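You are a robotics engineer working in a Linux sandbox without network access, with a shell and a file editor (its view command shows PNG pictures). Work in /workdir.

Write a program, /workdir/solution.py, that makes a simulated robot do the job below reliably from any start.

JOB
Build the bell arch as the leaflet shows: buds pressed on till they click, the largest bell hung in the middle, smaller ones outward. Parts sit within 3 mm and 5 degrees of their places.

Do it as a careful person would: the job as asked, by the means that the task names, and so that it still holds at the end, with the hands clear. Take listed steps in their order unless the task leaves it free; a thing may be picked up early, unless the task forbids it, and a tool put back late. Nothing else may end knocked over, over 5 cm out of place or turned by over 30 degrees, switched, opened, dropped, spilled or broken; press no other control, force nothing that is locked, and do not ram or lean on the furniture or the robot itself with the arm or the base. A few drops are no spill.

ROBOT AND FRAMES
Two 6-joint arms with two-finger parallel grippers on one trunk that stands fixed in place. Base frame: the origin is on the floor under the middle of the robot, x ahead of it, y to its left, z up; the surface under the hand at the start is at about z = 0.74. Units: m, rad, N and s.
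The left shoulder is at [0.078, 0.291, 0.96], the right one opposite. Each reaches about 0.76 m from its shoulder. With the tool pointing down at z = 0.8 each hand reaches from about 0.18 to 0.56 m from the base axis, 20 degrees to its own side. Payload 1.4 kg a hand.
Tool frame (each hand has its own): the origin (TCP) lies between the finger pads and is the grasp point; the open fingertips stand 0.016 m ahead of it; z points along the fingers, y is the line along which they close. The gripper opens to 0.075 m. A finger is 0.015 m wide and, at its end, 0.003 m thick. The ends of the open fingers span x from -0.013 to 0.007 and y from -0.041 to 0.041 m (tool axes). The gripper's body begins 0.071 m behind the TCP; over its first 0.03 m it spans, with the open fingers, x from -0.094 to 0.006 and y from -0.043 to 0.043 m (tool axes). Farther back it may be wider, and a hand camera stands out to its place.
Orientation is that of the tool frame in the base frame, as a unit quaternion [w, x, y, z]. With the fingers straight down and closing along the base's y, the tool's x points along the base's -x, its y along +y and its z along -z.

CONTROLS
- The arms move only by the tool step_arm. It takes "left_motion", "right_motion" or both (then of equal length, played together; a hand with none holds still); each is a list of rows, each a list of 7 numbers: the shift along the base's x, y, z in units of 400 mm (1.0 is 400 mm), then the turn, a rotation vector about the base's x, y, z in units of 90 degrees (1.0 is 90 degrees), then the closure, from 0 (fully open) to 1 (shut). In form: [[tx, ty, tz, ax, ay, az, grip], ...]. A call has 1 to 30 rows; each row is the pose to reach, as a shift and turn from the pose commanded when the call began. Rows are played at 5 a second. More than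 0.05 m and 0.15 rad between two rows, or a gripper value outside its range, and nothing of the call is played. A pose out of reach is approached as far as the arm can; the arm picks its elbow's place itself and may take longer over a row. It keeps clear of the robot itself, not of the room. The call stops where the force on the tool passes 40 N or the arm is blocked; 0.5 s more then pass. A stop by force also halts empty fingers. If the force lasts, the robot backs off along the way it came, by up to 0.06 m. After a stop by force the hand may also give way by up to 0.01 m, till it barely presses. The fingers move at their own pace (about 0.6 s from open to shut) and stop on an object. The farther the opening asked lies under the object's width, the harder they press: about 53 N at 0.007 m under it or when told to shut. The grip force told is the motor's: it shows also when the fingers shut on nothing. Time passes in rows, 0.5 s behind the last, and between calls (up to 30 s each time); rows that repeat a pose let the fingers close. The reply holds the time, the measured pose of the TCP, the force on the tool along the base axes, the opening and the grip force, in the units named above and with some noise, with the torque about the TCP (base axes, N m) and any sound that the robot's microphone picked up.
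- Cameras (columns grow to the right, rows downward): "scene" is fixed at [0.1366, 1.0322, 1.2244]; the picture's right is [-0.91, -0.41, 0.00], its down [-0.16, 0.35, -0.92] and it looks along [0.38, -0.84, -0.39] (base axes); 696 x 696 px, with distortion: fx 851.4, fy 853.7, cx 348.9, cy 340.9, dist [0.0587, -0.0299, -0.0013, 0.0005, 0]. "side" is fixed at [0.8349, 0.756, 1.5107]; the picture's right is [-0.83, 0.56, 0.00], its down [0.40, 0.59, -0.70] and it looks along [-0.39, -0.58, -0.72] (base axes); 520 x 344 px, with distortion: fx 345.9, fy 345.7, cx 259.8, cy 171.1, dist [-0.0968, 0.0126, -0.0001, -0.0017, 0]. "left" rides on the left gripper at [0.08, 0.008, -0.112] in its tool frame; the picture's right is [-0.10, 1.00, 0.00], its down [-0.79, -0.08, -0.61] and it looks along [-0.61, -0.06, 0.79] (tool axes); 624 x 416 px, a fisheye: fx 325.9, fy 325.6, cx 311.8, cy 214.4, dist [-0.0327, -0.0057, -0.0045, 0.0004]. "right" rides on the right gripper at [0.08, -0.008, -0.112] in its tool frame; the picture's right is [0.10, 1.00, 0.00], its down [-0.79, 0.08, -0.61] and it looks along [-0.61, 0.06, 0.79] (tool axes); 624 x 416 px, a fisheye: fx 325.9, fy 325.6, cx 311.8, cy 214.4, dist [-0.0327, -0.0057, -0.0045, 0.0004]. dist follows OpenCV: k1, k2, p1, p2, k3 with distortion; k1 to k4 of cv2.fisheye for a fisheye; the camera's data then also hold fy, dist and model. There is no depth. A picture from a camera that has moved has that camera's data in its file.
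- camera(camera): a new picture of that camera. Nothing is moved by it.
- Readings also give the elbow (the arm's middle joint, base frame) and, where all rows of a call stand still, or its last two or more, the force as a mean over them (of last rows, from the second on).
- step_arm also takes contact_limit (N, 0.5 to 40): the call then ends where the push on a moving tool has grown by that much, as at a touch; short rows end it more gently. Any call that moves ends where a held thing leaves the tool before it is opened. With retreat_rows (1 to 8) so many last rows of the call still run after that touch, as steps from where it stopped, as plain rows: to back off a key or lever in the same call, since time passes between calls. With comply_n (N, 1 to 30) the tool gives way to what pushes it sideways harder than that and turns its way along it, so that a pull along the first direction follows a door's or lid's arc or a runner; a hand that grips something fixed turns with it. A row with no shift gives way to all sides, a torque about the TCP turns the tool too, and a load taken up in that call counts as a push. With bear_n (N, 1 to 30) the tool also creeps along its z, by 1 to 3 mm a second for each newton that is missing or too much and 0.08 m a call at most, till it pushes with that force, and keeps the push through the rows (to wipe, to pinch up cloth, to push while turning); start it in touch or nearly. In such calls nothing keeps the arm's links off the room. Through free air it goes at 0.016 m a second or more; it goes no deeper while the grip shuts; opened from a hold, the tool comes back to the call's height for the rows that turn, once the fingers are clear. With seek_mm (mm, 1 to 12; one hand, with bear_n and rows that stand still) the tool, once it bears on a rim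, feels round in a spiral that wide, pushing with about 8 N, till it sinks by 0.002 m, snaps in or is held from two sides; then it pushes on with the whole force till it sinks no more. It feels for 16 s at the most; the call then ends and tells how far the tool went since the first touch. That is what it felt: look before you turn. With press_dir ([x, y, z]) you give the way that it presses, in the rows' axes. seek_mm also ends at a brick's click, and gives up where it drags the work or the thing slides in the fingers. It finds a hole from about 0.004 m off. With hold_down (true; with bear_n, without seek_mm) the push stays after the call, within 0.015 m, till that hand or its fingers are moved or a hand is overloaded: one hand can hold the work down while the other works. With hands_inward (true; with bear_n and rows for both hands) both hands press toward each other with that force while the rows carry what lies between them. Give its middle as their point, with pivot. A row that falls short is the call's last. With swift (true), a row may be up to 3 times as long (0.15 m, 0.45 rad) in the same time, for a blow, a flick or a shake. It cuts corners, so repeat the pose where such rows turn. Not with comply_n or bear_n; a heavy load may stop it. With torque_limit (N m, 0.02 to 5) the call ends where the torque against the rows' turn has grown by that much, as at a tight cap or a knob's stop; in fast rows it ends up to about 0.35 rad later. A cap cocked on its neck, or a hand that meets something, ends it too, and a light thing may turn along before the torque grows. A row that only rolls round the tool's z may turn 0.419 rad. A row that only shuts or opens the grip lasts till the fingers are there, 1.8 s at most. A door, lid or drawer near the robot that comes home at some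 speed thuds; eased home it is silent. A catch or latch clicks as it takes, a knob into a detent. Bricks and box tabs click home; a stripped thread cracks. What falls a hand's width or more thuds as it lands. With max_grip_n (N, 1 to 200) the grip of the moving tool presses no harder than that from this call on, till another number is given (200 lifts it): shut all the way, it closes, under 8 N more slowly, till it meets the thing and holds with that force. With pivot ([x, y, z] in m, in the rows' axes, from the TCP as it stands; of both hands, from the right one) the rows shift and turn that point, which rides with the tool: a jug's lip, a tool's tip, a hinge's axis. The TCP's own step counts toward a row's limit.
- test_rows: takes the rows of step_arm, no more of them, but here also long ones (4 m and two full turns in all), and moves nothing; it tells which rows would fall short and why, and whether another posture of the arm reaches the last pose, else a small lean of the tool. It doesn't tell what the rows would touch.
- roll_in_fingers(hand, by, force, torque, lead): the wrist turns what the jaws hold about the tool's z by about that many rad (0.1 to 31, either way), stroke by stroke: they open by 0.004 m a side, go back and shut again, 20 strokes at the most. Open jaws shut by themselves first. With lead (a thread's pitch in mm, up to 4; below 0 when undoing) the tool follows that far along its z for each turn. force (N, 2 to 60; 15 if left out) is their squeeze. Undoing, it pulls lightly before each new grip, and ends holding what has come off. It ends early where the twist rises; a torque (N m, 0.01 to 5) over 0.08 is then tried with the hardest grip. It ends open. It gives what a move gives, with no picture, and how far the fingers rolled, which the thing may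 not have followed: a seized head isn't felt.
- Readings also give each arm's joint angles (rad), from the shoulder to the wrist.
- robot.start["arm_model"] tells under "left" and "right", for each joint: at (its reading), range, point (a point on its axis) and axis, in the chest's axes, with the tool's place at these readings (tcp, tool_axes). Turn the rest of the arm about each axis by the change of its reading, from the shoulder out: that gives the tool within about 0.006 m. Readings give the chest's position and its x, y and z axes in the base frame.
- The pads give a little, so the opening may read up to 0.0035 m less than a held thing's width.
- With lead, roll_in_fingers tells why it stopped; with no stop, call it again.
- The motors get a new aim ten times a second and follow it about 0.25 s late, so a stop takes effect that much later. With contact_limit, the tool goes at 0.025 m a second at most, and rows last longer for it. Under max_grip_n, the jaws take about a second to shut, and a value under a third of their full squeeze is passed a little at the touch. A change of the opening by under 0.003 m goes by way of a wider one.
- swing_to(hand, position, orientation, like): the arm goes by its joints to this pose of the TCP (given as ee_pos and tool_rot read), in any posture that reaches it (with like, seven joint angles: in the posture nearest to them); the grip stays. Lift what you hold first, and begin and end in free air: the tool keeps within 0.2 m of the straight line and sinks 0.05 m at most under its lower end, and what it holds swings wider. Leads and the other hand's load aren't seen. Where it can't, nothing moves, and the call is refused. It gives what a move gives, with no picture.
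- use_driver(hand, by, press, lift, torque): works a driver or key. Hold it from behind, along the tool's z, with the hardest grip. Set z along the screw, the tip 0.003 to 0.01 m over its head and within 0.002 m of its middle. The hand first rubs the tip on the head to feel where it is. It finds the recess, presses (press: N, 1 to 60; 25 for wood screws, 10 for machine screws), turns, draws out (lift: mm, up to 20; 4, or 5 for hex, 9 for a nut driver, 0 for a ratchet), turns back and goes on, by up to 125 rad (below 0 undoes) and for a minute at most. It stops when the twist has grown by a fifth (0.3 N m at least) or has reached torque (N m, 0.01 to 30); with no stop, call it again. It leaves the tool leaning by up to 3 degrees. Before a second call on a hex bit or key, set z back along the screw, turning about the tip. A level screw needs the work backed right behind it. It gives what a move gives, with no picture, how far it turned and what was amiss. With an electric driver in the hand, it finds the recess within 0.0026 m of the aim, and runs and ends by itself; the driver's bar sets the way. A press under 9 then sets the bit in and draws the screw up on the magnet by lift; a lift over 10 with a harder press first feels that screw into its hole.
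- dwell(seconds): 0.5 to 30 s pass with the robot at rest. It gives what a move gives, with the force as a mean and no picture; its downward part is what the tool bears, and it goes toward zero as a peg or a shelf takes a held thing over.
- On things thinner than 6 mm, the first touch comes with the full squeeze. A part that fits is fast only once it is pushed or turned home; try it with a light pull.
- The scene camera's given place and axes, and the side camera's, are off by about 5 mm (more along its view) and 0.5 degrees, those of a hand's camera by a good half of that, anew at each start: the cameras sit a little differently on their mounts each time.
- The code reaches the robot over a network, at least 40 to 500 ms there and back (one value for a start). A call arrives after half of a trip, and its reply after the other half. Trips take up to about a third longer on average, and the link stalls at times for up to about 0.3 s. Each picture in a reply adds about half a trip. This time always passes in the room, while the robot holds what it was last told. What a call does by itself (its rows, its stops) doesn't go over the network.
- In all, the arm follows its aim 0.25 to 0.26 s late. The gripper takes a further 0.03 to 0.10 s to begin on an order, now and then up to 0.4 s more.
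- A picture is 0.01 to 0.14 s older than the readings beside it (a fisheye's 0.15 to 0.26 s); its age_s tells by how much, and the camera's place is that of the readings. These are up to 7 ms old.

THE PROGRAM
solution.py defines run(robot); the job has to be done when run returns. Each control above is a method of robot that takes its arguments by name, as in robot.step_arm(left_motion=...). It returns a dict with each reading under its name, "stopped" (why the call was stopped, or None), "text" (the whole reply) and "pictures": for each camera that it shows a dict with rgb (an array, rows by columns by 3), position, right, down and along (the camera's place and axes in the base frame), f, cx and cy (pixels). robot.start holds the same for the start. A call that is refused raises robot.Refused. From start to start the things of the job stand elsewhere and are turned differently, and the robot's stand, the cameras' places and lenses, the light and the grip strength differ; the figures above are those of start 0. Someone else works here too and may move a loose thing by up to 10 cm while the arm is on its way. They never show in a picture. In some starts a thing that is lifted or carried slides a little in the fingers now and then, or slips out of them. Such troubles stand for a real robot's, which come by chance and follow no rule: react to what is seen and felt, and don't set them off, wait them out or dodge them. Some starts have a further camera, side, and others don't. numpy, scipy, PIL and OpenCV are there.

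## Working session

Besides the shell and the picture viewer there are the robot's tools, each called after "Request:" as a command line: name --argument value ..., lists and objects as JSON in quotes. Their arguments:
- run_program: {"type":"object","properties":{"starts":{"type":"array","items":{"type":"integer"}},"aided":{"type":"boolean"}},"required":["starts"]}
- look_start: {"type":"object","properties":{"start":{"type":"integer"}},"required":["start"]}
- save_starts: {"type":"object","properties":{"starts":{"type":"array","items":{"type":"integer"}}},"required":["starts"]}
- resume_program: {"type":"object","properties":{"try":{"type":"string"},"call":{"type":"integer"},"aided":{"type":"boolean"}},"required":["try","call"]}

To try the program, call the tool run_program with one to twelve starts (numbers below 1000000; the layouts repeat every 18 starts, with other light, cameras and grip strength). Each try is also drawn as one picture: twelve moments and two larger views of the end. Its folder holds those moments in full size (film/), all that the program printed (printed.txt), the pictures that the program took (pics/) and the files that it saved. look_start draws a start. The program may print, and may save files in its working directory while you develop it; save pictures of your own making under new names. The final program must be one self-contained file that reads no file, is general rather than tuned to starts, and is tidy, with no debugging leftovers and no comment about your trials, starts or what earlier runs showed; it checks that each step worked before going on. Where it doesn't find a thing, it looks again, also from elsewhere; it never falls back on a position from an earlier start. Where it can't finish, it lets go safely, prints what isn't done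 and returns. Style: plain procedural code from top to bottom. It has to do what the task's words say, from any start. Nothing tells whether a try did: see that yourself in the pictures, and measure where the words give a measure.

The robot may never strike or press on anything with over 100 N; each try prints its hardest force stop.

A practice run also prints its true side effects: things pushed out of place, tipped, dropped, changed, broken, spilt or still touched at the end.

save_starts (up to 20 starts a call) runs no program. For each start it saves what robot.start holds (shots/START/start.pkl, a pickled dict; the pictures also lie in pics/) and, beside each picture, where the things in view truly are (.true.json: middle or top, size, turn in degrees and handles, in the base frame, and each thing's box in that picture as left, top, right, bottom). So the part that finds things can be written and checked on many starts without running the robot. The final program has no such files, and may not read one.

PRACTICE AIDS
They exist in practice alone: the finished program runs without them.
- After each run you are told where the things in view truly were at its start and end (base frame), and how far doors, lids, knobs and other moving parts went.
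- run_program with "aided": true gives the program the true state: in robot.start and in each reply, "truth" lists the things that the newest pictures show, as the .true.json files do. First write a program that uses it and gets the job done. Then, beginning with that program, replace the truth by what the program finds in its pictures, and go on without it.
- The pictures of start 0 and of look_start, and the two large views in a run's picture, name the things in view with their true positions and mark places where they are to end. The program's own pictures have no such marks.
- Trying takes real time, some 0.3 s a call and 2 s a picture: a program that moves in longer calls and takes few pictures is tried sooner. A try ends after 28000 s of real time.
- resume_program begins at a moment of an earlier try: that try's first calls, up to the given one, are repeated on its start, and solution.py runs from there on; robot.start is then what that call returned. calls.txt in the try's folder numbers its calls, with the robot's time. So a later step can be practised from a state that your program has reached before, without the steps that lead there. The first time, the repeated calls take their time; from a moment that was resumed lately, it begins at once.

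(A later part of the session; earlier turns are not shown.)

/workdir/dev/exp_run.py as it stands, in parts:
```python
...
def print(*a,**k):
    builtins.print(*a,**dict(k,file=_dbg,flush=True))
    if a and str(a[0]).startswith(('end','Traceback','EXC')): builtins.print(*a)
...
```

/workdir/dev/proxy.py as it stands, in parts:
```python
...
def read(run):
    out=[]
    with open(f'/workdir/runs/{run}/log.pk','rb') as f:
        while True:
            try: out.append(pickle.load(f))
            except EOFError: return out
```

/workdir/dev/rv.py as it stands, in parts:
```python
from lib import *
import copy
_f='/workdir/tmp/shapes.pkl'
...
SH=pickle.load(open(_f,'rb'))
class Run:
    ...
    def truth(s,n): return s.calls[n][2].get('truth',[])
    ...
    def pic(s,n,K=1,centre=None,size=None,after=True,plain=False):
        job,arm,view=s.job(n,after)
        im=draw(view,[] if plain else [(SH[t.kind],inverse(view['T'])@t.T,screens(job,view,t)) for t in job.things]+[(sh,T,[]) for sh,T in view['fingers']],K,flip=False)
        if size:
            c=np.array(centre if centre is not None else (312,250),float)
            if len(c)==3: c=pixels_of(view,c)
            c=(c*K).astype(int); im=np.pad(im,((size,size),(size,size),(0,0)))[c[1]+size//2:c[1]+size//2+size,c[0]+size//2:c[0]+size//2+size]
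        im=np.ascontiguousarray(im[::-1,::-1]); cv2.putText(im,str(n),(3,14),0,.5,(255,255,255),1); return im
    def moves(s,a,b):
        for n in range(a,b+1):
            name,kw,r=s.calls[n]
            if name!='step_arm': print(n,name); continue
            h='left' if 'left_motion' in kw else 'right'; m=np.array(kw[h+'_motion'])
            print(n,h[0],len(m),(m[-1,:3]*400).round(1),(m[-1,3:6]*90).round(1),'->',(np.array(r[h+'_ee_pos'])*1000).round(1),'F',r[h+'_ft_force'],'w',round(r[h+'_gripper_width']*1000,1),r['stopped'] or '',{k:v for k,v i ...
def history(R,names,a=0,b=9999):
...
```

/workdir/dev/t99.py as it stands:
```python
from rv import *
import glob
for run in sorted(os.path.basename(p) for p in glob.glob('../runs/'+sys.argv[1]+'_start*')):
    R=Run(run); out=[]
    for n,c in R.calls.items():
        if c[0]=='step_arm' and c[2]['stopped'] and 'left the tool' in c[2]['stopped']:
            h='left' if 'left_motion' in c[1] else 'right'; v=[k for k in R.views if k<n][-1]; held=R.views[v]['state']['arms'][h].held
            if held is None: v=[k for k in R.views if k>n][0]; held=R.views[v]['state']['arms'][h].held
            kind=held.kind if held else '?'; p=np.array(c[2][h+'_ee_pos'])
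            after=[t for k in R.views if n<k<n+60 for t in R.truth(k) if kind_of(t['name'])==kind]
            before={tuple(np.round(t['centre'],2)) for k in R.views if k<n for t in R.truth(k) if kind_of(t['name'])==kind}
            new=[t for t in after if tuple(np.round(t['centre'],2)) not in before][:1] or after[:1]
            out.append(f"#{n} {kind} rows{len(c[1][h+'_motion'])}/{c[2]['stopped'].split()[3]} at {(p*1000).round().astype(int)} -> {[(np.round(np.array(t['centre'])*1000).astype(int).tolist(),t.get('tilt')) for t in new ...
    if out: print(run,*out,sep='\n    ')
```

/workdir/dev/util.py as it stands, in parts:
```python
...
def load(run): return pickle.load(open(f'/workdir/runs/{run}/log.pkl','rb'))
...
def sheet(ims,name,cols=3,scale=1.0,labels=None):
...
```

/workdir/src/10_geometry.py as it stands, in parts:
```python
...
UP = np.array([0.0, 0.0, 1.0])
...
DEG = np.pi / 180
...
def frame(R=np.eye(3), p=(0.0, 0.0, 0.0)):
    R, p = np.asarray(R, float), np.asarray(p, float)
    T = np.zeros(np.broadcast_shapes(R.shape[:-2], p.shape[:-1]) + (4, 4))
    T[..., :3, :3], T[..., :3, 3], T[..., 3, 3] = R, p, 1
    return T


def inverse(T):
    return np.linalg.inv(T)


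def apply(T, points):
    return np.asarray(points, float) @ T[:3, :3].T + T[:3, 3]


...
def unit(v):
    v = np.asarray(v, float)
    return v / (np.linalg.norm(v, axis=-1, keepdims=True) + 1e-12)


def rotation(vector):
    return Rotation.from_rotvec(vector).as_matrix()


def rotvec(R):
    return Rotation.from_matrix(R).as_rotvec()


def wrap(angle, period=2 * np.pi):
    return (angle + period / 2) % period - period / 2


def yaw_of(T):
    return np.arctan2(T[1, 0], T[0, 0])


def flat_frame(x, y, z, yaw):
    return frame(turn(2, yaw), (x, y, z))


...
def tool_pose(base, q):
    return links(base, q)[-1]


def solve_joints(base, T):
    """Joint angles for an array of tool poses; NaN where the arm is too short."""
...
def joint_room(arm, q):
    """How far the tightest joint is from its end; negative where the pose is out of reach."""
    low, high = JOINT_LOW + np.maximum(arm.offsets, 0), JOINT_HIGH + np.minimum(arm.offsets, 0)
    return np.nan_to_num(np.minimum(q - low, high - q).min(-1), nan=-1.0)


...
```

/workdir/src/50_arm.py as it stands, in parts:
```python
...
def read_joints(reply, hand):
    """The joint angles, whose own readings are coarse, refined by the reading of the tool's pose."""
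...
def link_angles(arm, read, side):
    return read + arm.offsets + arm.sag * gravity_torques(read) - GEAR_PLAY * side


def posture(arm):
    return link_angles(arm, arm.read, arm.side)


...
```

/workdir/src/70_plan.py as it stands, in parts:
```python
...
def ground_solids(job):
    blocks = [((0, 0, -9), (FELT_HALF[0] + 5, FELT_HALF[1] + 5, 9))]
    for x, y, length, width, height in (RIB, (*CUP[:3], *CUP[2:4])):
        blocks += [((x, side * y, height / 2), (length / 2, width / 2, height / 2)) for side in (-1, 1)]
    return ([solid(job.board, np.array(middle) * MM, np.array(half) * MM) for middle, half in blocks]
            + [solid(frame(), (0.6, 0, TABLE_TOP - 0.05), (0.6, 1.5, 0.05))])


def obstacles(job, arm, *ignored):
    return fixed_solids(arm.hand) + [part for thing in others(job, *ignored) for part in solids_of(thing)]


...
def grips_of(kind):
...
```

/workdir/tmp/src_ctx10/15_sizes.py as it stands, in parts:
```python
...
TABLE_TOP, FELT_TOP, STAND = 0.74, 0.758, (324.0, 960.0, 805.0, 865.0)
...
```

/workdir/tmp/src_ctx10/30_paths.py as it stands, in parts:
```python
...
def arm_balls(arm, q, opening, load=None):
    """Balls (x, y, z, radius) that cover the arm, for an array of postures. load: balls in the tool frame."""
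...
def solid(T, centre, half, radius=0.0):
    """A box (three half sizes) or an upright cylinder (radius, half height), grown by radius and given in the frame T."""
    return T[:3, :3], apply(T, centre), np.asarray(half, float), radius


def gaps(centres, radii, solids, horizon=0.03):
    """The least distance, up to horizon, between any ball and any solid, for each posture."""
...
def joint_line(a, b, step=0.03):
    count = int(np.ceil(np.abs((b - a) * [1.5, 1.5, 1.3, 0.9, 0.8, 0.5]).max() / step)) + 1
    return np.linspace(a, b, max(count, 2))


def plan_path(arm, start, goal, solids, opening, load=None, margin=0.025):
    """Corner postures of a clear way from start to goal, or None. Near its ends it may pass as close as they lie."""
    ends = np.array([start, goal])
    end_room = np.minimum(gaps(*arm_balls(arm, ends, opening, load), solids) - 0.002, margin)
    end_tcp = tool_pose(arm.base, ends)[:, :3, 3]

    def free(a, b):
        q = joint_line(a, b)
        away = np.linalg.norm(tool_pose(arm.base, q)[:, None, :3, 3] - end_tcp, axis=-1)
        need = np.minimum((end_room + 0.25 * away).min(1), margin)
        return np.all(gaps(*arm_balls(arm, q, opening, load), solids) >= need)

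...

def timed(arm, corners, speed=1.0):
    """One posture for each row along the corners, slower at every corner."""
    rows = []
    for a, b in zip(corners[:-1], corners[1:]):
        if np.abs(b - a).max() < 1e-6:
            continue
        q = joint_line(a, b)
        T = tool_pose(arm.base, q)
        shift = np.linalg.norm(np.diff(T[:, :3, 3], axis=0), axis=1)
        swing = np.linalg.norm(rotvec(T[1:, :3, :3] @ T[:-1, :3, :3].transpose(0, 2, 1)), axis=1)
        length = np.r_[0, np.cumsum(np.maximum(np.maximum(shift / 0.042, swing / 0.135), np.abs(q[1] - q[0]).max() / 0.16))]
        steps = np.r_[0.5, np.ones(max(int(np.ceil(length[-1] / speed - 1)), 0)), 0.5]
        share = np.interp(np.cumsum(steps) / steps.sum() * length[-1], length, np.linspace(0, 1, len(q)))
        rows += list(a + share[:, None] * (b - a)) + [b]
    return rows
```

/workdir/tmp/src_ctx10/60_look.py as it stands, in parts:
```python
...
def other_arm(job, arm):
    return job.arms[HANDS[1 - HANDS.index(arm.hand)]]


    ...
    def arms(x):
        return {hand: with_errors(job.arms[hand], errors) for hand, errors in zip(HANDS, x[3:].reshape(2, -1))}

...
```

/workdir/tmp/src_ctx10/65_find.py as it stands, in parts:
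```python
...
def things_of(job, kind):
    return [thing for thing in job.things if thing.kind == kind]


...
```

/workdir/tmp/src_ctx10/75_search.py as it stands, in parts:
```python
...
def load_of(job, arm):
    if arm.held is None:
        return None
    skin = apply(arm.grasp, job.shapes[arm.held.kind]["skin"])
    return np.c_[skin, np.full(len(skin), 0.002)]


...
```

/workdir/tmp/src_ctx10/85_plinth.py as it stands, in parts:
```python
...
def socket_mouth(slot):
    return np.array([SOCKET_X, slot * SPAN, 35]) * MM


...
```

```bash
cd /workdir/dev; cat > t101.py <<'E'
from rv import *
R=Run('016_start70')
for n,(name,kw,r) in R.calls.items():
    if name=='step_arm' and r['stopped']: print(n,r['stopped'][:300]); R.moves(n-1,n)
job,arm,view=R.job(160,True)
L=things_of(job,'lintel')[0]; P=things_of(job,'plinth')[0]
print(L.T[:3,3]*1000,P.T[:3,3]*1000,(inverse(P.T)@L.T)[:3,3]*1000,rotvec((inverse(P.T)@L.T)[:3,:3])/DEG)
for g in grips_of('lintel'):
    if g.name=='hooks' and g.point[1]>0:
        pts=apply(g.poses[0],SH['finger_a']['spots']); k=np.argmin(pts[:,2]); print(g.tilt,pts[k]*1000)
sheet([R.pic(n,1) for n in (150,158,160)],'a',3,1)
E
python t101.py | cut -c1-260
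```

```text
41 stopped in row 2 (left hand): the force on the tool passed its limit at 40 N (the readings are from after the stop); the commanded pose is now the measured one
40 l 3 [ 0.2  0.3 -1.2] [ 0.2 -0.  -0.3] -> [500.3 432.  760. ] F [-8.3, -0.5, 9.5] w 40.0   
41 l 2 [ 4.1  1.2 12.6] [ 0.3 -1.2 -0. ] -> [502.3 431.5 759.8] F [0.2, 0.3, 1.9] w 27.8 stopped in row 2 (left hand): the force on the tool passed its limit at 40 N (the readings are from after the stop); the commanded pose is now the measured one {'stops so 
162 stopped in row 3 (left hand): the force on the tool passed its limit at 40 N (the readings are from after the stop); the commanded pose is now the measured one
161 l 3 [ 22.2 -10.7  -4.9] [-1.7 -1.8 -1. ] -> [335.  243.7 817.4] F [-3.9, 0.9, 0.0] w 64.7  {'stops so far': '1, the hardest at 40 N'} 
162 l 3 [  7.4   1.6 -11. ] [ 1.3 -0.2  0.9] -> [343.4 242.8 809.5] F [-0.2, 0.5, -0.6] w 64.7 stopped in row 3 (left hand): the force on the tool passed its limit at 40 N (the readings are from after the stop); the commanded pose is now the measured one {'sto
379 stopped in row 3 (right hand): the force on the tool passed its limit at 40 N (the readings are from after the stop); the commanded pose is now the measured one
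378 r 5 [ -1.6  -1.4 -43.1] [-3.7  4.   0. ] -> [419.2  90.4 971.8] F [-4.3, -2.7, 13.0] w 20.6  {'stops so far': '2, the hardest at 40 N'} 
379 r 5 [ 4.6  5.7 -8.4] [0.2 0.2 0.1] -> [419.5  89.5 964.6] F [6.1, 5.0, 6.3] w 20.6 stopped in row 3 (right hand): the force on the tool passed its limit at 40 N (the readings are from after the stop); the commanded pose is now the measured one {'heard': 's
[387.27 247.17 795.08] [388.26 248.33 760.07] [-1.12 -1.13 35.01] [ -0.06  -1.3  -22.75]
20 [-39.56  21.94   1.89]
28 [-38.25  21.94   1.35]
35 [-37.05  21.94   1.02]
42 [-35.82  21.94   0.85]
50 [-34.39  21.94   0.83]
0 [-27.6   21.06   4.  ]
8 [-28.65  21.06   3.04]
16 [-29.82  21.06   2.23]
24 [-31.09  21.06   1.6 ]
```

View /workdir/tmp/a.png

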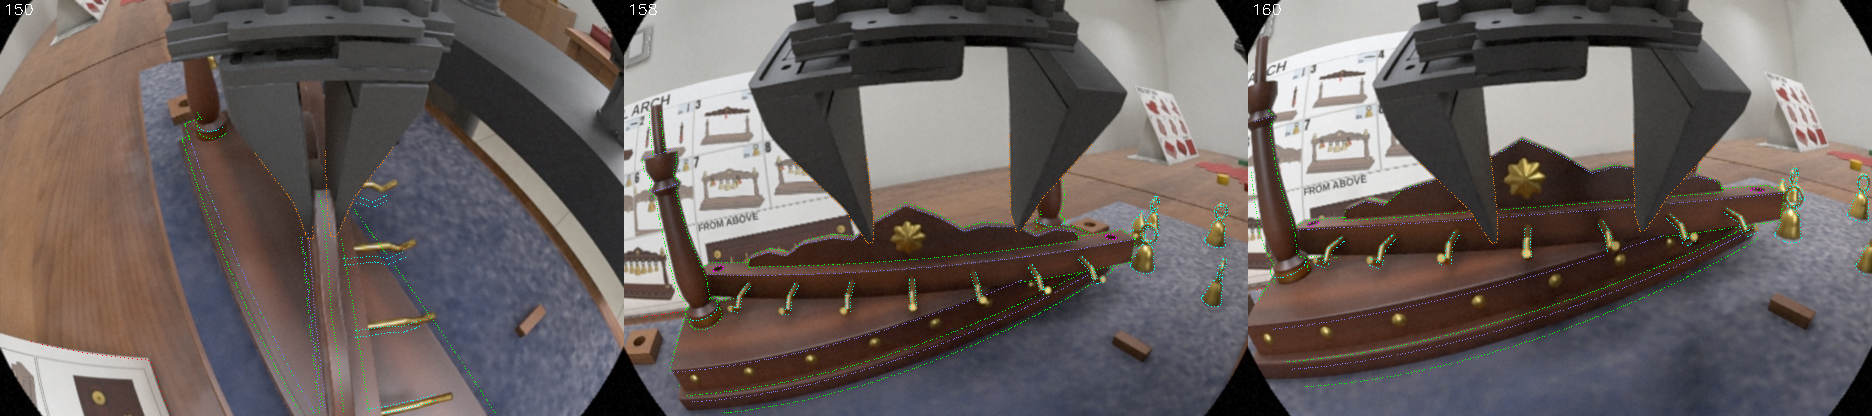

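```bash
cd /workdir/dev; python t99.py '01[256]' | cut -c1-200; grep -h "" ../runs/016_start74/dbg.txt | sed -n 1,48p | cut -c1-130; cat t83.py
```

```text
012_start18
    #219 large rows14/11 at [392 176 935] -> [([369, 245, 789], 0)]
012_start20
    #407 medium rows30/11 at [ 452 -135  872] -> [([474, -154, 786], 0)]
    #493 small rows30/30 at [ 498  369 1017] -> [([492, 406, 766], 106)]
012_start22
    #194 bud rows25/9 at [398 -88 921] -> [([332, -125, 768], 93)]
012_start32
    #702 tiny rows23/5 at [ 488  374 1075] -> [([530, 420, 765], 104)]
    #754 tiny rows30/24 at [403 445 836] -> [([416, 448, 765], 104)]
    #799 tiny rows6/6 at [380 451 799] -> [([391, 459, 765], 104)]
015_start41
    #342 medium rows6/6 at [346 390 842] -> [([349, 393, 786], 0)]
    #485 small rows18/11 at [604 411 857] -> [([617, 400, 783], 0)]
015_start42
    #303 large rows30/9 at [449 534 925] -> [([480, 603, 752], 107)]
015_start50
    #585 small rows3/3 at [503  82 945] -> [([666, 142, 748], 106)]
016_start56
    #574 tiny rows30/28 at [ 593  136 1180] -> [([560, 267, 747], 104)]
016_start58
    #262 large rows16/9 at [362 222 938] -> [([167, 419, 770], 2)]
016_start62
    #310 lintel rows2/1 at [394 194 881] -> [([371, 206, 825], 0)]
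016_start66
    #351 bud rows2/2 at [ 526 -177  834] -> [([507, -126, 768], 93)]
016_start71
    #94 lintel rows28/1 at [247 194 851] -> [([228, 194, 831], 1)]
    #131 lintel rows6/6 at [333 194 850] -> [([405, 191, 823], 90)]
found [('lea', 0), ('pli', 66), ('lin', 73), ('pos', 62), ('pos', 52), ('med', 58), ('tin', 60), ('med', 64), ('bud', 61), ('sma',
#28 t54 r143 post goal -1 left pin 27 p0.0 m0.2 from [527. 559. 838.]
  take [ 0.1 -0.2 -0.3] 8.8 0.49
  lower 0 0 False [-17.2  -4.4   0.2] [-4.3 -0.1  8.5] []
  lower -1 0 True [-0.1 -0.2  7.1] [-0.3 -0.7  0.9] []
  home 0.7 [-1.2  0.6 -0.7] [3.8 0.6 3.4]
  home -0.6 [-1.1 -0.2  0.6] [-1.4 -2.6  6.2]
  down 0.7
  check post 0.71 187 [ 0.2 -0.2  0.4] [ 0.2 -0.3  0. ]
#73 t141 r288 post goal 1 right belly 58 p0.0 m0.4 from [ 433. -178.  839.]
  take [ 0.4  0.7 -0.2] 25.4 0.75
  lower 0 0 False [-6.6 -5.8  1.2] [-5.  -3.8  4.6] []
  lower -1 0 False [-4.4 -4.6  0.4] [-2.3 -2.8  6.1] []
  lower 1 0 False [-4.7 -5.2 -0.6] [-1.4 -1.9  5.2] []
  lower 0 0 False [-5.8 -2.4 -0.8] [-5.7 -3.6  5.8] []
  lower 0 1 False [-4.8 -3.1 -0.2] [-2.5 -1.   5.4] []
  lower 0 -1 False [-5.7 -5.6 -0.8] [-2.6 -2.7  6.1] []
  lower -2 0 False [-7.3 -4.2 -0.3] [-2.8 -3.6  6.9] []
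  lower 2 0 False [-6.  -4.8 -0.3] [-5.1 -3.5  5.6] []
  lower 1 1 False [-4.3 -4.   0.8] [-0.8 -2.6  6.4] []
  lower -1 -1 False [-5.2 -4.7  0.6] [-1.7 -2.8  6. ] []
  lower 1 -1 False [-5.5 -3.1 -0.3] [-4.4 -2.3  7. ] []
  lower -1 1 False [-6.9 -3.4  0.6] [-3.2 -3.1  5.6] []
  failed 0.0252 []
#219 t382 r689 post goal 1 right pin 27 p0.0 m0.4 from [ 434. -176.  846.]
  take [-1.8  0.4  0.5] 8.6 0.64
  failed 0.0086 []
#246 t433 r760 post goal 1 right belly 58 p0.0 m0.5 from [ 431. -176.  840.]
  take [-1.   1.   0.5] 25.4 0.74
  lower 0 0 False [-9.4 -4.8 -0.9] [-5.1 -2.3  5.7] []
  lower -1 0 False [-7.8 -3.1  0.6] [-3. -2.  6.] []
  lower 1 0 False [-6.  -4.7 -0.1] [-3.1 -3.4  6.6] []
  lower 0 0 False [-9.1 -4.9  0.2] [-4.7 -2.3  5.2] []
  lower 0 1 False [-4.1 -1.1  0.4] [-3.3 -3.   8. ] []
  lower 0 -1 False [-6.8 -5.  -0.5] [-2.1 -2.9  6.7] []
  lower -2 0 False [-4.9 -5.   0.3] [-3.5 -2.4  6.1] []
  lower 2 0 False [-2.3 -2.5  0.7] [-3.2 -3.8  5.9] []
  lower 1 1 False [-2.8 -0.5  0.3] [-3.7 -1.8  7.1] []
  lower -1 -1 False [-2.9 -4.5  1.2] [-3.2 -3.1  6.1] []
  lower 1 -1 False [-5.7 -3.  -0.6] [-1.7 -1.6  5.8] []
  lower -1 1 False [-5.2 -4.7  1. ] [-4.3 -3.2  5.3] []
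  failed 0.0252 []
#401 t685 r1196 post goal 1 right belly 58 p0.0 m0.5 from [ 430. -178.  847.]
  take [-0.8 -0.2 -0.9] 25.4 0.74
  lower 0 0 False [-0.3 -3.4  1.7] [-4.1 -3.8  6.1] []
  lower -1 0 True [0.8 1.6 4. ] [-1.9  0.7  2.1] []
  home 0.7 [ 0.1 -0.  -0.7] [-0.6  0.   2.9]
  home 0.0 [-0.5 -0.1 -0. ] [-3.1 -2.5  5.5]
from rv import *
R=Run(sys.argv[1]); a,b=int(sys.argv[2]),int(sys.argv[3]); ims=[]
for n in R.views:
    if a<=n<=b and R.views[n]['by'][-1]=='line_up':
        job,arm,view=R.job(n,True); P=things_of(job,'plinth')[0].T; peg=arm.held.T
        loc=apply(inverse(P),peg[:3,3])*1000; slot=np.sign(loc[1]); d=P[:3,:3]@(loc-socket_mouth(slot)*1000)
        tp=[t for t in R.truth(n) if 'post' in t['name']]; tp=min(tp,key=lambda t:np.linalg.norm(t['centre']-peg[:3,3])); pl=[t for t in R.truth(n) if 'plinth' in t['name']][0]
        print(n,'peg-socket',d.round(1),'axis',(peg[:2,2]/DEG).round(1),'mid err',((apply(peg,.08925*UP)-tp['centre'])*1000).round(1),tp['tilt'],'plinth err',((apply(P,.0175*UP)-pl['centre'])*1000).round(1),round(wrap(yaw_of(P)/DEG-90-pl['yaw'],180),1),'m',round(arm.held.match,2),'ray',unit(peg[:3,3]-view['T'][:3,3]).round(2), 'q',(arm.read/DEG).round())
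        ims.append(R.pic(n,5,peg[:3,3],440))
sheet(ims[:8],'a',4,1)
```

```bash
cd /workdir/dev; python t83.py 016_start74 73 150 | cut -c1-200
```

```text
88 peg-socket [ 0.9 -0.7 27.9] axis [ 0.3 -0.1] mid err [-3.1  0.5  3.4] 1 plinth err [-1.   2.6  3.4] 0.3 m 0.63 ray [ 0.69  0.66 -0.3 ] q [ 37.  31. 107. -11.   3.   0.]
92 peg-socket [0.5 0.3 6. ] axis [0.5 0.1] mid err [-3.6 -1.   6.3] 2 plinth err [0.7 3.  5.9] 0.3 m 0.6 ray [ 0.69  0.66 -0.31] q [ 37.  34. 107. -14.   3.   1.]
100 peg-socket [ 1.6 -0.8  6.8] axis [-0.6 -0.2] mid err [-3.8 -0.4  5.7] 0 plinth err [-0.   3.2  5.2] 0.3 m 0.64 ray [ 0.7   0.65 -0.28] q [ 38.  34. 109. -17.   2.   0.]
108 peg-socket [2.3 3.1 6.2] axis [-1.1 -0.7] mid err [-2.8 -0.4  4.6] 0 plinth err [-0.3  3.   4.3] 0.4 m 0.64 ray [ 0.7   0.67 -0.26] q [ 38.  35. 110. -19.   3.   1.]
118 peg-socket [1.1 1.5 6.9] axis [-0.8 -0.2] mid err [-3.2 -1.1  3.2] 0 plinth err [0.4 1.1 3.1] 0.3 m 0.66 ray [ 0.7   0.66 -0.27] q [ 37.  34. 110. -19.   3.   1.]
126 peg-socket [0.8 1.  5.2] axis [-0.5 -0.7] mid err [-2.9 -0.4  4.5] 0 plinth err [0.5 2.  4.8] 0.3 m 0.64 ray [ 0.7   0.67 -0.26] q [ 37.  34. 111. -20.   3.   0.]
139 peg-socket [ 3.1 -1.   5.5] axis [-0.6  0.1] mid err [-4.7  0.8  4. ] 1 plinth err [-1.9  2.1  3.2] 0.4 m 0.66 ray [ 0.71  0.65 -0.26] q [ 38.  34. 111. -21.   2.  -0.]
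146 peg-socket [-3.9 -0.2  5.2] axis [-0.4 -0.3] mid err [-2.6 -1.1  5.5] 1 plinth err [1.4 1.9 5.9] 0.3 m 0.64 ray [ 0.7   0.67 -0.25] q [ 37.  34. 112. -21.   3.   0.]
148 peg-socket [-0.  -0.1  7.5] axis [-1.  -0.3] mid err [-2.5 -0.8  4.6] 1 plinth err [0.8 1.1 3.8] 0.2 m 0.64 ray [ 0.71  0.66 -0.24] q [ 37.  34. 112. -22.   3.   0.]
```

View /workdir/tmp/a.png

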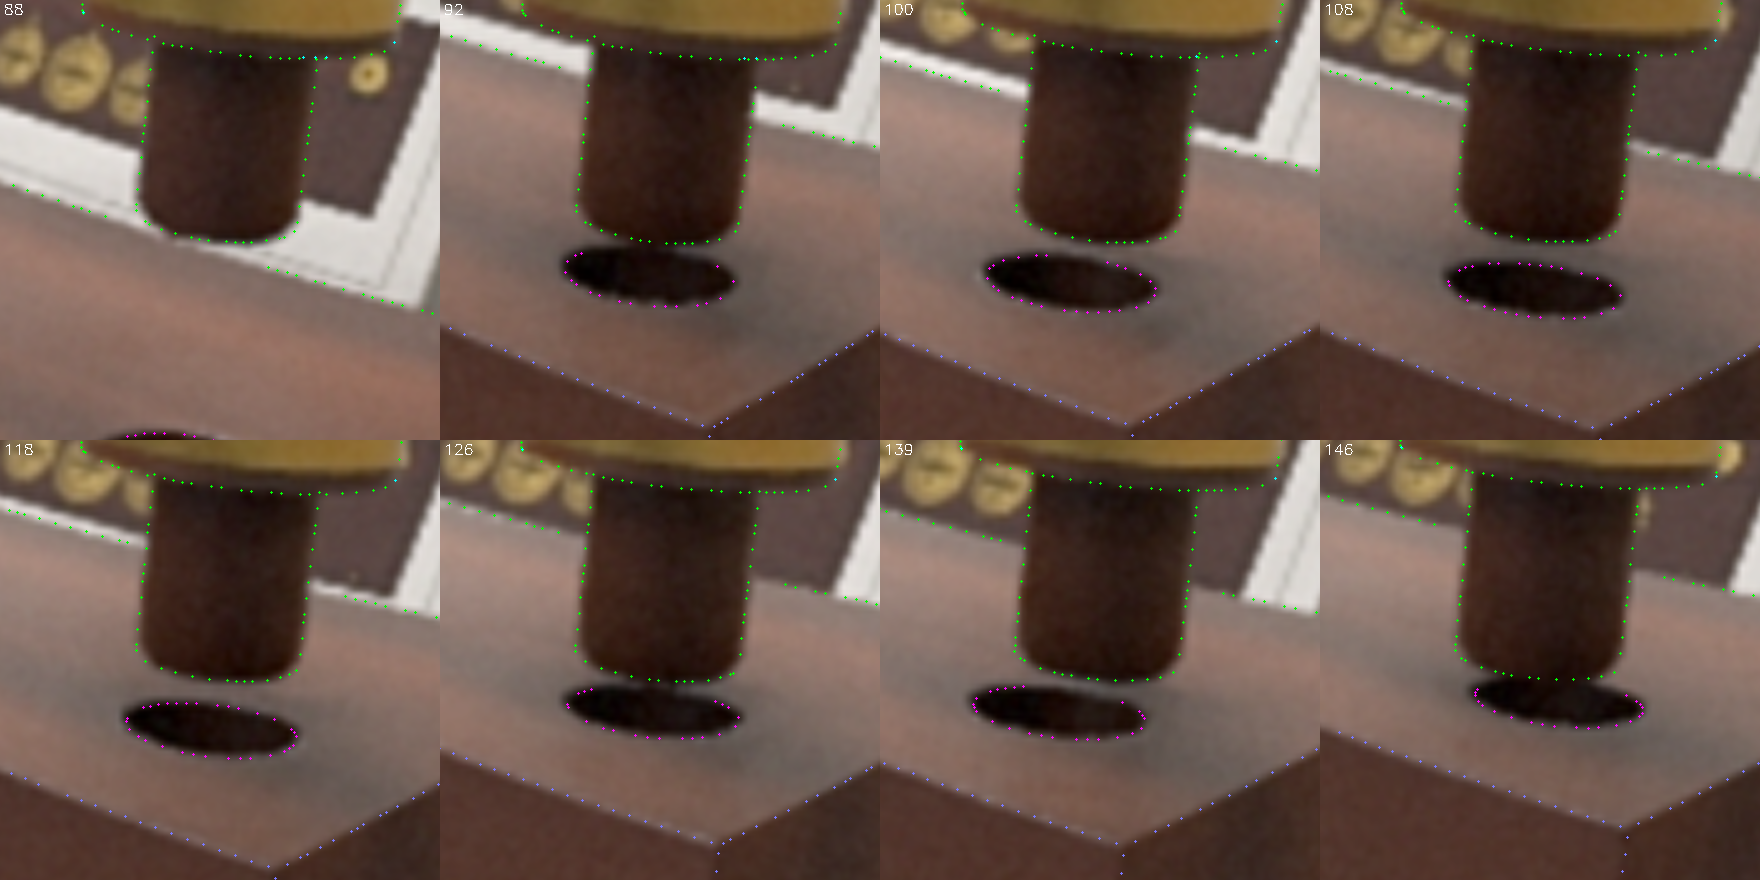

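```bash
cd /workdir/dev; cat > t102.py <<'E'
from rv import *
import glob,re
for d in sorted(glob.glob('../runs/01[56]_start*')):
    name=d.split('/')[-1]; txt=open(d+'/dbg.txt').read().split('\n#')
    segs=[(int(s.split()[0]),s) for s in txt[1:]]
    R=None
    for (a,s),(b,_) in zip(segs,segs[1:]):
        w=s.split()
        if w[3:5]!=['post','goal']: continue
        R=R or Run(name); E=[]
        for n in R.views:
            if a<n<=b and R.views[n]['by'][-1]=='line_up' and len(E)<3:
                job,arm,view=R.job(n,True)
                if arm.held is None: continue
                P=things_of(job,'plinth')[0].T; peg=arm.held.T; slot=np.sign(apply(inverse(P),peg[:3,3])[1])
                tp=[t for t in R.truth(n) if 'post' in t['name']]; pl=[t for t in R.truth(n) if 'plinth' in t['name']]
                if not tp or not pl: continue
                tp=min(tp,key=lambda t:np.linalg.norm(t['centre']-peg[:3,3])); pl=pl[0]
                Pt=flat_frame(*pl['centre'][:2],FELT_TOP,yaw_of(P)+wrap(pl['yaw']+90-yaw_of(P)/DEG,180)*DEG)
                e=(apply(peg,.08925*UP)-tp['centre'])-(apply(P,socket_mouth(slot))-apply(Pt,socket_mouth(slot)))
                ray=unit(peg[:3,3]-view['T'][:3,3]); h=unit(ray*[1,1,0])
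                E.append((e@h*1000,e@np.cross(UP,h)*1000,e[2]*1000,ray[2]*10,peg[:3,2]@h/DEG,tp['tilt']))
        if E: print(name[-7:],a,w[6][0],w[7],w[8],np.mean(E,0).round(1),''.join('T' if 'True' in l else 'f' for l in s.split('\n') if 'lower' in l))
E
python t102.py 2>&1 | sort -k4,5 | cut -c1-120
```

```text
start70 102 r belly -58 [-1.1  0.3  1.4 -9.4 -0.8  2. ] T
start38 55 r belly 58 [-3.2  0.6  1.5 -3.2  0.3  0.7] fT
start41 88 r belly 58 [-0.5 -0.3  0.9 -2.7  1.7  2.3] fT
start43 307 r belly 58 [-3.1 -0.1  0.7 -3.1  0.1  1. ] fT
start47 79 r belly 58 [ 1.  -0.8  0.2 -3.   0.2  1. ] T
start48 107 r belly 58 [-2.5 -1.1  1.3 -2.6  2.2  3.3] fT
start49 105 l belly 58 [-0.6 -0.2  0.9 -2.7  0.9  1.7] ffT
start54 28 l belly 58 [ 0.3 -0.8  0.6 -2.8 -0.2  1.5] T
start54 57 r belly 58 [-1.6 -0.5  0.9 -2.9  1.   2. ] fT
start56 53 r belly 58 [-4.   0.6  1.5 -2.9  0.   1. ] ffffffT
start58 83 l belly 58 [-2.3  0.3  0.7 -2.9 -0.1  1. ] fT
start66 127 r belly 58 [-4.5 -1.   1.5 -3.   0.3  2. ] ffffffT
start74 246 r belly 58 [-4.4  0.7  1.7 -2.8 -0.2  1. ] ffffffffffff
start74 401 r belly 58 [-2.8  0.7  1.3 -2.8 -0.4  1. ] fT
start74 73 r belly 58 [-5.2  0.5  1.8 -2.9 -0.   1. ] ffffffffffff
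start84 78 r belly 58 [-5.4 -1.   0.2 -3.1  0.2  1.3] ffffT
start39 69 l belly 65 [-1.2 -0.6  0.7 -1.8 -0.1  0.5] T
start39 28 r pin 10 [-0.5 -0.3 -0.9 -9.3 -0.2  0.3] fT
start46 28 r pin 10 [-1.9  1.4  0.5 -9.3 -0.5  0. ] T
start46 58 l pin 10 [-0.9  0.3  0.8 -9.4 -0.2  0.7] fTT
start50 197 l pin 10 [-0.8 -0.4  2.6 -9.4  0.1  0.3] fT
start62 28 l pin 10 [ 1.1  1.  -2.  -9.4  0.3  0.5] T
start62 95 l pin 10 [ 0.5  0.6 -5.4 -9.3 -0.5  1.3] TTTffffT
start68 193 l pin 10 [-0.5 -0.4  3.6 -9.4  0.5  0.7] fffffffT
start70 52 l pin 10 [-0.1  0.2  0.4 -9.4  1.   1. ] T
start42 28 l pin 20 [ 0.6 -0.6  2.3 -9.1  0.1  0.3] fffT
start43 220 l pin 20 [ 1.   0.3  1.6 -9.   0.1  0. ] fT
start45 28 l pin 20 [ 0.1  0.5  0.8 -9.   0.1  0.5] T
start45 55 r pin 20 [ 0.1  0.1  1.1 -9.   0.4  0.7] fT
start47 28 l pin 20 [ 0.1  0.2 -0.4 -9.1  0.1  1. ] T
start48 64 l pin 20 [-1.5  0.3  2.3 -9.1  0.1  0.7] fT
start49 49 r pin 20 [-0.4 -1.3  1.6 -9.   0.1  0.7] T
start50 234 r pin 20 [-0.7  1.5  0.6 -9.1  0.4  1. ] T
start51 28 r pin 20 [-1.4  0.3  2.  -9.  -0.   0.7] fT
start51 67 l pin 20 [ 1.  -0.1  0.  -9.  -0.2  1. ] T
start55 48 r pin 20 [-0.1  0.   1.  -9.1  0.4  0.5] T
start55 75 l pin 20 [ 0.1 -0.5  1.2 -9.  -0.1  0.3] fT
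start58 28 l pin 20 [-0.4  0.2  0.6 -9.1  0.5  0.3] fffT
start66 49 l pin 20 [-0.1 -0.2  0.9 -9.  -0.   1. ] ffffT
start68 301 r pin 20 [-1.5  1.8  1.2 -9.   0.7  0.5] T
start71 28 l pin 20 [ 2.1  0.2 -4.  -9.  -0.   0. ] T
start71 56 l pin 20 [-1.5  0.2  2.2 -9.  -0.3  1. ] T
start84 48 l pin 20 [-0.3 -0.3  1.7 -9.   0.8  1. ] T
start86 195 l pin 20 [-1.9 -0.5  1.4 -9.   0.6  0.5] T
start86 224 r pin 20 [-0.9  0.2  2.8 -9.   0.1  1. ] fT
start38 28 l pin 27 [ 0.2  0.4  1.7 -8.7 -0.3  0.5] T
start41 50 l pin 27 [-2.9  0.4  3.2 -8.8 -0.8  0.3] fT
start42 87 r pin 27 [-1.9  0.8  1.1 -8.8  0.4  1. ] fT
start43 279 l pin 27 [ 0.1 -2.8  2.8 -8.7 -0.3  1. ] 
start56 28 l pin 27 [ 0.5  0.1  0.9 -8.8  0.5  0.5] T
start74 219 r pin 27 [-2.2  0.8  3.7 -8.6 -1.3  1. ] 
start74 28 l pin 27 [-0.1 -0.4  1.8 -8.9  2.   2.3] fT
```

```bash
cd /workdir/dev; cat > t103.py <<'E'
import glob,sys,collections
for kind in ('bud','lintel'):
  out=collections.defaultdict(list)
  for d in sorted(glob.glob(f'../runs/{sys.argv[1]}_start*')):
    for s in open(d+'/dbg.txt').read().split('\n#')[1:]:
        w=s.split()
        if w[3:5]==[kind,'goal']:
            r=''.join('T' if 'True' in l else 'f' for l in s.split('\n') if 'lower' in l)+('X' if 'failed' in s else '')
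            if r: out[w[7]+w[8]].append(r if r=='T' else d[-2:]+':'+r)
  for k,v in out.items(): print(kind,k,v.count('T'),[x for x in v if x!='T'])
E
python t103.py '01[56]'; grep -h -B1 -A14 "^#95 " ../runs/016_start62/dbg.txt | cut -c1-120; grep -h -A30 "^#95 " ../runs/016_start62/dbg.txt | tail -15| cut -c1-120;  grep -h -A10 "^#193 " ../runs/016_start68/dbg.txt | cut -c1-120
```

```text
bud base30 29 ['42:fT', '51:fT', '56:fT', '58:fT', '70:fT', '74:fTT']
bud side-44 0 ['38:fffffT']
bud base40 4 ['41:ffffT', '66:X']
bud side79 1 []
bud base-10 1 []
bud base50 1 ['48:ffffffffTTX']
bud side86 0 ['66:TfTTTTTfX']
lintel hooks16 5 ['50:fffT']
lintel hooks35 8 ['39:fffT', '42:ffT', '43:ffT', '47:TT', '49:ffTT']
lintel hooks28 2 ['66:TTT', '71:X']
  take [ 0.5 -0.3 -0.5] 8.9 0.75
#95 t221 r450 post goal 1 left pin 10 p0.0 m0.1 from [329.  36. 841.]
  take [-0.3  0.9  0.6] 8.6 0.58
  lower 0 0 True [1.7 0.6 4.7] [-3.3 -1.6 -1.2] []
  home 14.1 [  1.2   0.6 -14.1] [4.3 0.7 6.8]
  lower -1 0 True [0.1 0.5 5.8] [-3.3 -0.6  0.2] []
  home 13.8 [ -0.3  -0.4 -13.8] [2.5 2.3 7.6]
  lower 1 0 True [-0.9 -1.5  5. ] [-4.1 -1.  -0.1] []
  home 14.2 [ -1.9  -1.4 -14.2] [4.9 1.  6.7]
  lower 0 0 False [2.2 1.  3.7] [-4.5 -1.1  1.6] []
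  lower 0 1 False [1.9 0.8 3.6] [-3.7 -1.   7.4] []
  lower 0 -1 False [3.2 1.1 3.3] [-4.7 -1.7  6. ] []
  lower -2 0 False [0.4 0.3 3.3] [-3.3 -0.2  8.7] []
  lower 2 0 True [2.7 1.  6.3] [-0.6 -0.8  1. ] []
  home -1.4 [1.4 1.4 1.4] [5.  2.9 1.4]
  home -2.6 [ 2.3 -0.9  2.6] [ 2.3 -0.2  7.7]
  check post 0.5 189 [ 0.2 -0.4 -0.8] [1.4 1.8 0. ]
#192 t377 r673 lintel rest left crest 0 p0.0 m0.5 from [254. 242. 784.]
  take [-0.5 -1.1  0.3] 7.7 0.67
#210 t412 r721 lintel rest left crest 0 p0.0 m0.5 from [388. 247. 813.]
  take [-0.5 -0.   0.3] 7.7 0.5
#228 t442 r767 lintel rest left crest 0 p0.0 m0.5 from [387. 248. 810.]
  take [-0.2  1.1 -0.3] 7.7 0.49
#245 t468 r806 lintel rest left crest 0 p0.0 m0.6 from [387. 197. 811.]
  take [-0.6  0.   0.2] 7.7 0.52
#263 t495 r847 lintel rest left crest 0 p0.0 m0.6 from [387. 199. 812.]
  take [0.7 0.  0.6] 7.7 0.51
#281 t522 r890 lintel rest left crest 0 p0.0 m0.7 from [387. 197. 811.]
  take [-0.1  0.2  0.7] 7.7 0.5
#299 t550 r934 lintel rest left crest 0 p0.0 m0.7 from [386. 197. 812.]
  take [-0.1  0.8 -0.4] 7.7 0.5
#193 t324 r577 post goal -1 left pin 10 p0.0 m0.1 from [430. 443. 841.]
  take [-0.3  0.   0.4] 8.6 0.65
  lower 0 0 False [-2.1 -0.6 -1.5] [-5.5 -0.7  9.7] []
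  lower -1 0 False [-2.  -0.7 -1.1] [-4.5 -1.6 11.7] []
  lower 1 0 False [-1.6 -0.3 -1.4] [-6.3 -1.3 11.6] []
  lower 0 0 False [-1.6 -0.  -0.9] [-7.5 -0.1 11.7] []
  lower 0 1 False [-2.5 -0.2 -1.3] [-6.3  0.1 11.9] []
  lower 0 -1 False [-1.8 -0.5 -1.4] [-3.1 -1.4 10.7] []
  lower -2 0 False [-3.4 -0.2 -2. ] [-4.6 -0.5 11.1] []
  lower 2 0 True [ 1.4 -0.3  7.2] [-3.4 -1.6  1.7] []
  home 3.3 [ 1.9 -0.2 -3.3] [3.5 0.2 4. ]
```

```bash
cd /workdir/dev; cat > t101.py <<'E'
from rv import *
R=Run('016_start58'); R.moves(256,264)
for n in (261,262):
    name,kw,r=R.calls[n]; m=np.array(kw['left_motion']); p0=np.array(R.calls[n-1][2].get('left_ee_pos') or R.calls[n-2][2]['left_ee_pos'])
    print(n,(p0*1000+m[::3,:3]*400).round()); print(r['stopped'])
history(R,['large'],240,400)
E
python t101.py | cut -c1-250; grep -A12 "^#2[45]. " ../runs/016_start58/dbg.txt | cut -c1-140
```

```text
256 l 2 [-0.2 -0.1  2.6] [ 0.1 -0.2 -0. ] -> [454.6 615.9 818.4] F [-2.9, -2.2, 1.3] w 29.5   {'max_grip_n': 20.0}
257 l 2 [0.  0.  0.1] [ 0. -0. -0.] -> [455.1 616.  818.6] F [-2.2, -0.4, 1.8] w 21.4   {'max_grip_n': 20.0}
258 l 2 [-0. -0. -0.] [-0.  0. -0.] -> [455.1 616.  818.6] F [-1.6, -0.9, 0.5] w 21.4   {'max_grip_n': 20.0}
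259 l 6 [ 1.8  1.  61.8] [ 1.3 -1.4  0. ] -> [454.2 614.2 852.4] F [0.0, 0.1, -4.3] w 21.4   
260 camera
261 l 30 [-125.2 -240.2  112.3] [  8.7  18.1 -18.2] -> [332.2 383.  997.6] F [0.6, -0.1, 2.1] w 21.4   
262 l 16 [  75.7 -166.   -40.9] [-14.7 -14.9  -3.5] -> [362.  222.5 938.5] F [-0.3, 0.3, -1.8] w 0.0 stopped in row 9 (left hand): the held thing left the tool; the commanded pose is now the measured one {'heard': 'thud', 'stopped in row 9 (left hand
263 l 2 [-0.  0. -0.] [ 0.  0. -0.] -> [360.6 224.7 938.3] F [0.5, 0.0, -2.9] w 0.0   
264 l 2 [-0.  0. -0.] [ 0.  0. -0.] -> [360.7 224.7 938.5] F [-0.2, 0.0, -1.9] w 0.0   
261 [[ 447.  598.  849.]
 [ 443.  588.  879.]
 [ 388.  593.  919.]
 [ 329.  580.  962.]
 [ 267.  562. 1000.]
 [ 204.  539. 1032.]
 [ 151.  518. 1055.]
 [ 199.  506. 1035.]
 [ 258.  468. 1008.]
 [ 306.  415.  982.]]
None
262 [[341. 361. 989.]
 [357. 291. 966.]
 [356. 219. 943.]
 [350. 184. 933.]
 [400. 213. 954.]
 [408. 217. 957.]]
stopped in row 9 (left hand): the held thing left the tool; the commanded pose is now the measured one
240 ass bell [456, 609, 789] 111.0 0 | 260 ass bell [454, 608, 820] 111.0 1 | 268 ass bell [167, 419, 770] 138.0 2 | 
#248 t366 r688 large goal 0 left ring 30 p0.0 m0.2 from [457. 611. 774.]
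  take [-3.1 -1.3 -2.4] 21.4 0.65
  failed 0.0 ['thud']
  LOSE #266-271 large [350. 229. 900.] [165. 420. 758.]
no move large
  LOSE #274-279 large [165. 420. 758.] [167. 418. 759.]
no move large
  LOSE #279-285 large [167. 418. 759.] [166. 420. 758.]
Not done: 1 of 1 large
Not done: 2 of 2 medium
Not done: 2 of 2 small
Not done: 2 of 2 tiny
Not done: the arch was not seen to stand upright
```

```bash
cd /workdir; cp -r src tmp/src_ctx11; cat dev/ed.py; cat dev/lib.py | head -30; cat dev/t24.py; python - <<'E'
import re
s=open('/workdir/src/30_paths.py').read()
a=s.index('def plan_path'); b=s.index('def timed')
open('/workdir/dev/oldpath.py','w').write('from lib import *\n'+s[a:b].replace('def plan_path','def old_path'))
new='''def waypoints(arm, start, goal, count=700):
    """Postures within reach that are scattered round and above the direct way, many of them near its ends."""
    rng = np.random.default_rng(0)
    T = tool_pose(arm.base, start + np.clip(rng.uniform(-0.4, 1.4, (count, 1)), 0, 1) * (goal - start))
    scatter = rng.normal(size=(count, 6)) * rng.uniform(size=(count, 1)) ** 2 * [0.15, 0.15, 0.1, 0.3, 0.5, 0.5]
    rise = 0.3 * rng.uniform(size=(count, 1)) ** 2 * UP
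    q = solve_joints(arm.base, frame(rotation(scatter[:, 3:]) @ T[:, :3, :3], T[:, :3, 3] + scatter[:, :3] + rise))
    return q[joint_room(arm, q) > 0.03]


def cheapest_way(costs, free, budget=1500):
    """The nodes of a cheap way from node 0 to node 1. Links are tested only as the search comes to them."""
    ways, spent = {0: [0]}, np.full(len(costs), np.inf)
    spent[0], open_links = 0.0, costs + 1.2 * costs[:, 1] * (np.arange(len(costs)) != 1)
    open_links[:, 0] = np.inf
    for _ in range(budget):
        totals = spent[list(ways), None] + open_links[list(ways)]
        k, b = np.unravel_index(np.argmin(totals), totals.shape)
        a = list(ways)[k]
        if 1 in ways or np.isinf(totals[k, b]):
            break
        open_links[a, b] = np.inf
        if free(a, b):
            ways[b], spent[b], open_links[:, b] = ways[a] + [b], spent[a] + costs[a, b], np.inf
    return ways.get(1)


def plan_path(arm, start, goal, solids, opening, load=None):
    """Corner postures of a short, low and clear way from start to goal, or None. Near its ends it may pass as close as they lie."""
    ends = np.array([start, goal])
    end_room, end_tcp = gaps(*arm_balls(arm, ends, opening, load), solids) - 0.002, tool_pose(arm.base, ends)[:, :3, 3]

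    def clear(q):
        away = np.linalg.norm(tool_pose(arm.base, q)[:, None, :3, 3] - end_tcp, axis=-1)
        return gaps(*arm_balls(arm, q, opening, load), solids) >= np.minimum((end_room + 10 * margin * away).min(1), margin)

    for margin in (0.025, 0.014, 0.006):
        if clear(joint_line(start, goal)).all():
            return ends
        nodes = waypoints(arm, start, goal)
        nodes = np.vstack([ends, nodes[clear(nodes)]])
        tcp = tool_pose(arm.base, nodes)[:, :3, 3]
        places = np.c_[tcp, 0.12 * nodes]
        tolls = 0.06 + (load is not None) * (np.maximum(tcp[:, 2] - 0.95, 0) + 2 * np.maximum(0.26 - tcp[:, 0], 0))
        way = cheapest_way(np.linalg.norm(places[:, None] - places, axis=-1) + tolls, lambda a, b: clear(joint_line(nodes[a], nodes[b])).all())
        if way:
            return nodes[way]
    return None


'''
open('/workdir/src/30_paths.py','w').write(s[:a]+new+s[b:])
E
cat > dev/t104.py <<'E'
# path planner test on logged travels: start/goal taken from long step_arm calls
from top import *
from oldpath import old_path
import glob,time
def cases(name):
    R=Run(name); vs=sorted(R.views); out=[]
    for a,b in zip(vs,vs[1:]):
        va,vb=R.views[a],R.views[b]
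        job=SimpleNamespace(shapes=SH,**vb['state']); arm=job.arms[vb['hand']]; h=vb['hand']
        ns=[n for n in range(a+1,b) if R.calls[n][0]=='step_arm' and h+'_motion' in R.calls[n][1] and len(R.calls[n][1][h+'_motion'])>=12]
        if not ns or a<20: continue
        k=ns[0]-1
        while R.calls[k][0]!='step_arm': k-=1
        q0=link_angles(arm,read_joints(R.calls[k][2],h),arm.side); q1=link_angles(arm,read_joints(R.calls[ns[-1]][2],h),arm.side)
        other=other_arm(job,arm); c,r=arm_balls(other,posture(other)[None],other.opening)
        solids=obstacles(job,arm,arm.held)+ground_solids(job)+[solid(frame(),ce,(0,0),ra+.015) for ce,ra in zip(c[0],r) if ra>.011]
        out.append((name[-2:],b,arm.held and arm.held.kind,(arm,q0,q1,solids,arm.opening,load_of(job,arm))))
    return out
if not os.path.exists('../tmp/paths.pkl'): pickle.dump([c for n in (56,58,62,68,70,74,84) for c in cases(f'016_start{n}')],open('../tmp/paths.pkl','wb'))
C=pickle.load(open('../tmp/paths.pkl','rb'))
def stats(f,args):
    t=time.time(); w=f(*args); t=time.time()-t
    if w is None: return (np.nan,)*5+(t,)
    q=np.vstack([joint_line(a,b) for a,b in zip(w[:-1],w[1:])]); P=tool_pose(args[0].base,q)[:,:3,3]
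    return np.linalg.norm(np.diff(P,axis=0),axis=1).sum(),P[:,2].max(),P[:,0].min(),len(timed(args[0],w)),len(w),t
np.set_printoptions(precision=2,suppress=True,linewidth=200)
S={}
for c in C:
    o,n=stats(old_path,c[3]),stats(plan_path,c[3]); S.setdefault(c[2] is not None,[]).append((o,n))
    if np.isnan(o[0]) or np.isnan(n[0]) or n[5]>3 or n[1]>1.15 and c[2]: print(c[:3],np.array(o),np.array(n),flush=True)
for k,v in S.items(): print(k,len(v),np.nanmean(v,0),np.nanmax(v,0),sep='\n')
E
./build.sh dev/exp_run.py; cd dev; time python t104.py
```

```text
def sub(f,a,b,c=1):
    f='/workdir/src/'+f if not f.startswith('/') else f
    s=open(f).read(); assert s.count(a)>=1,(f,a); assert c==0 or s.count(a)==c,(f,a,s.count(a)); open(f,'w').write(s.replace(a,b))
import glob,os,sys,time,pickle
os.environ.setdefault('OMP_NUM_THREADS','1')
sys.path.insert(0,'/workdir/dev')
for _f in sorted(glob.glob(''+os.environ.get("SRC","/workdir/src")+'/*.py')): exec(compile(open(_f).read(),_f,'exec'))
from util import sheet
from proxy import read
np.set_printoptions(precision=2,suppress=True,linewidth=170)
COL=[(0,255,0),(0,255,255),(255,255,0),(255,0,255),(255,128,0),(120,120,255),(255,0,0)]
def draw(view,items,K=2,crop=None,flip=True):
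    im=cv2.resize((255*(view['rgb'].clip(0,255)/255.)**0.75).astype(np.uint8),None,fx=K,fy=K,interpolation=cv2.INTER_CUBIC); allp=[]
    for shape,T,screens in items:
        P,N,st,px=visible_outline(view,shape,T,screens); allp.append(px)
        for u,s in zip(px,st): cv2.circle(im,tuple(int(v) for v in (u+0.5)*K),0 if K<3 else 1,COL[s],-1)
    if crop:
        p=allp[0]; c=((p.min(0)+p.max(0))/2*K).astype(int) if len(p) else np.array([300,200])*K
        im=np.pad(im,((crop,crop),(crop,crop),(0,0)))[c[1]+crop//2:c[1]+crop//2+crop,c[0]+crop//2:c[0]+crop//2+crop]
    return im[::-1,::-1] if flip and view['lens']['model']=='fisheye' else im
def kind_of(name): return [k for k in ('large','medium','small','tiny','bud','post','lintel','plinth','board','leaflet','') if k in name][0]
from top import *
def label(m):
    g=m.grip; return f"{m.thing.kind[:2]}{'' if m.spot.goal else '~' if m.spot.T[2,2]>.9 else '_'}{m.hand[0].upper()}{g.name[0]}{g.tilt}"+(f'p{m.pitch:.0f}' if m.pitch else '')+(f'({m.risk:.1f})' if m.risk>.6 else '')
def simulate(n,job=None,until=None):
    job=job or load_world(n); out=[]; t0=time.time()
    for kind in STEPS:
        if kind==until: return job
        for it in range(12):
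            if all(t.placed for t in things_of(job,kind)): break
            m=next_move(job,kind)
            if m is None:
                t=[t for t in things_of(job,kind) if not t.placed][0]; g=goals_of(job,kind)[0]
                out.append(f'{kind}:FAIL(take{np.isfinite(choices(job,t,lying_at(t.T)).risks).sum()},leave{np.isfinite(choices(job,t,g).risks).sum()})'); t.T,t.placed,t.slot=g.T,True,g.slot; continue
            out.append(label(m)); m.thing.T=m.spot.T; m.thing.moves+=1
            if m.spot.goal: m.thing.placed,m.thing.slot=True,m.spot.slot
    print(n,f'{time.time()-t0:.0f}s',*out,flush=True)
if __name__=='__main__':
    for n in [int(a) for a in sys.argv[1:]]: simulate(n)
2361 solution.pyTraceback (most recent call last):
  File "/workdir/dev/t104.py", line 19, in <module>
    if not os.path.exists('../tmp/paths.pkl'): pickle.dump([c for n in (56,58,62,68,70,74,84) for c in cases(f'016_start{n}')],open('../tmp/paths.pkl','wb'))
                                                                                                       ~~~~~^^^^^^^^^^^^^^^^^
  File "/workdir/dev/t104.py", line 16, in cases
    solids=obstacles(job,arm,arm.held)+ground_solids(job)+[solid(frame(),ce,(0,0),ra+.015) for ce,ra in zip(c[0],r) if ra>.011]
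                                       ~~~~~~~~~~~~~^^^^^
  File "/workdir/src/70_plan.py", line 32, in ground_solids
    return ([solid(job.board, np.array(middle) * MM, np.array(half) * MM) for middle, half in blocks]
                   ^^^^^^^^^
AttributeError: 'types.SimpleNamespace' object has no attribute 'board'

real	0m1.180s
user	0m0.855s
sys	0m0.218s
```

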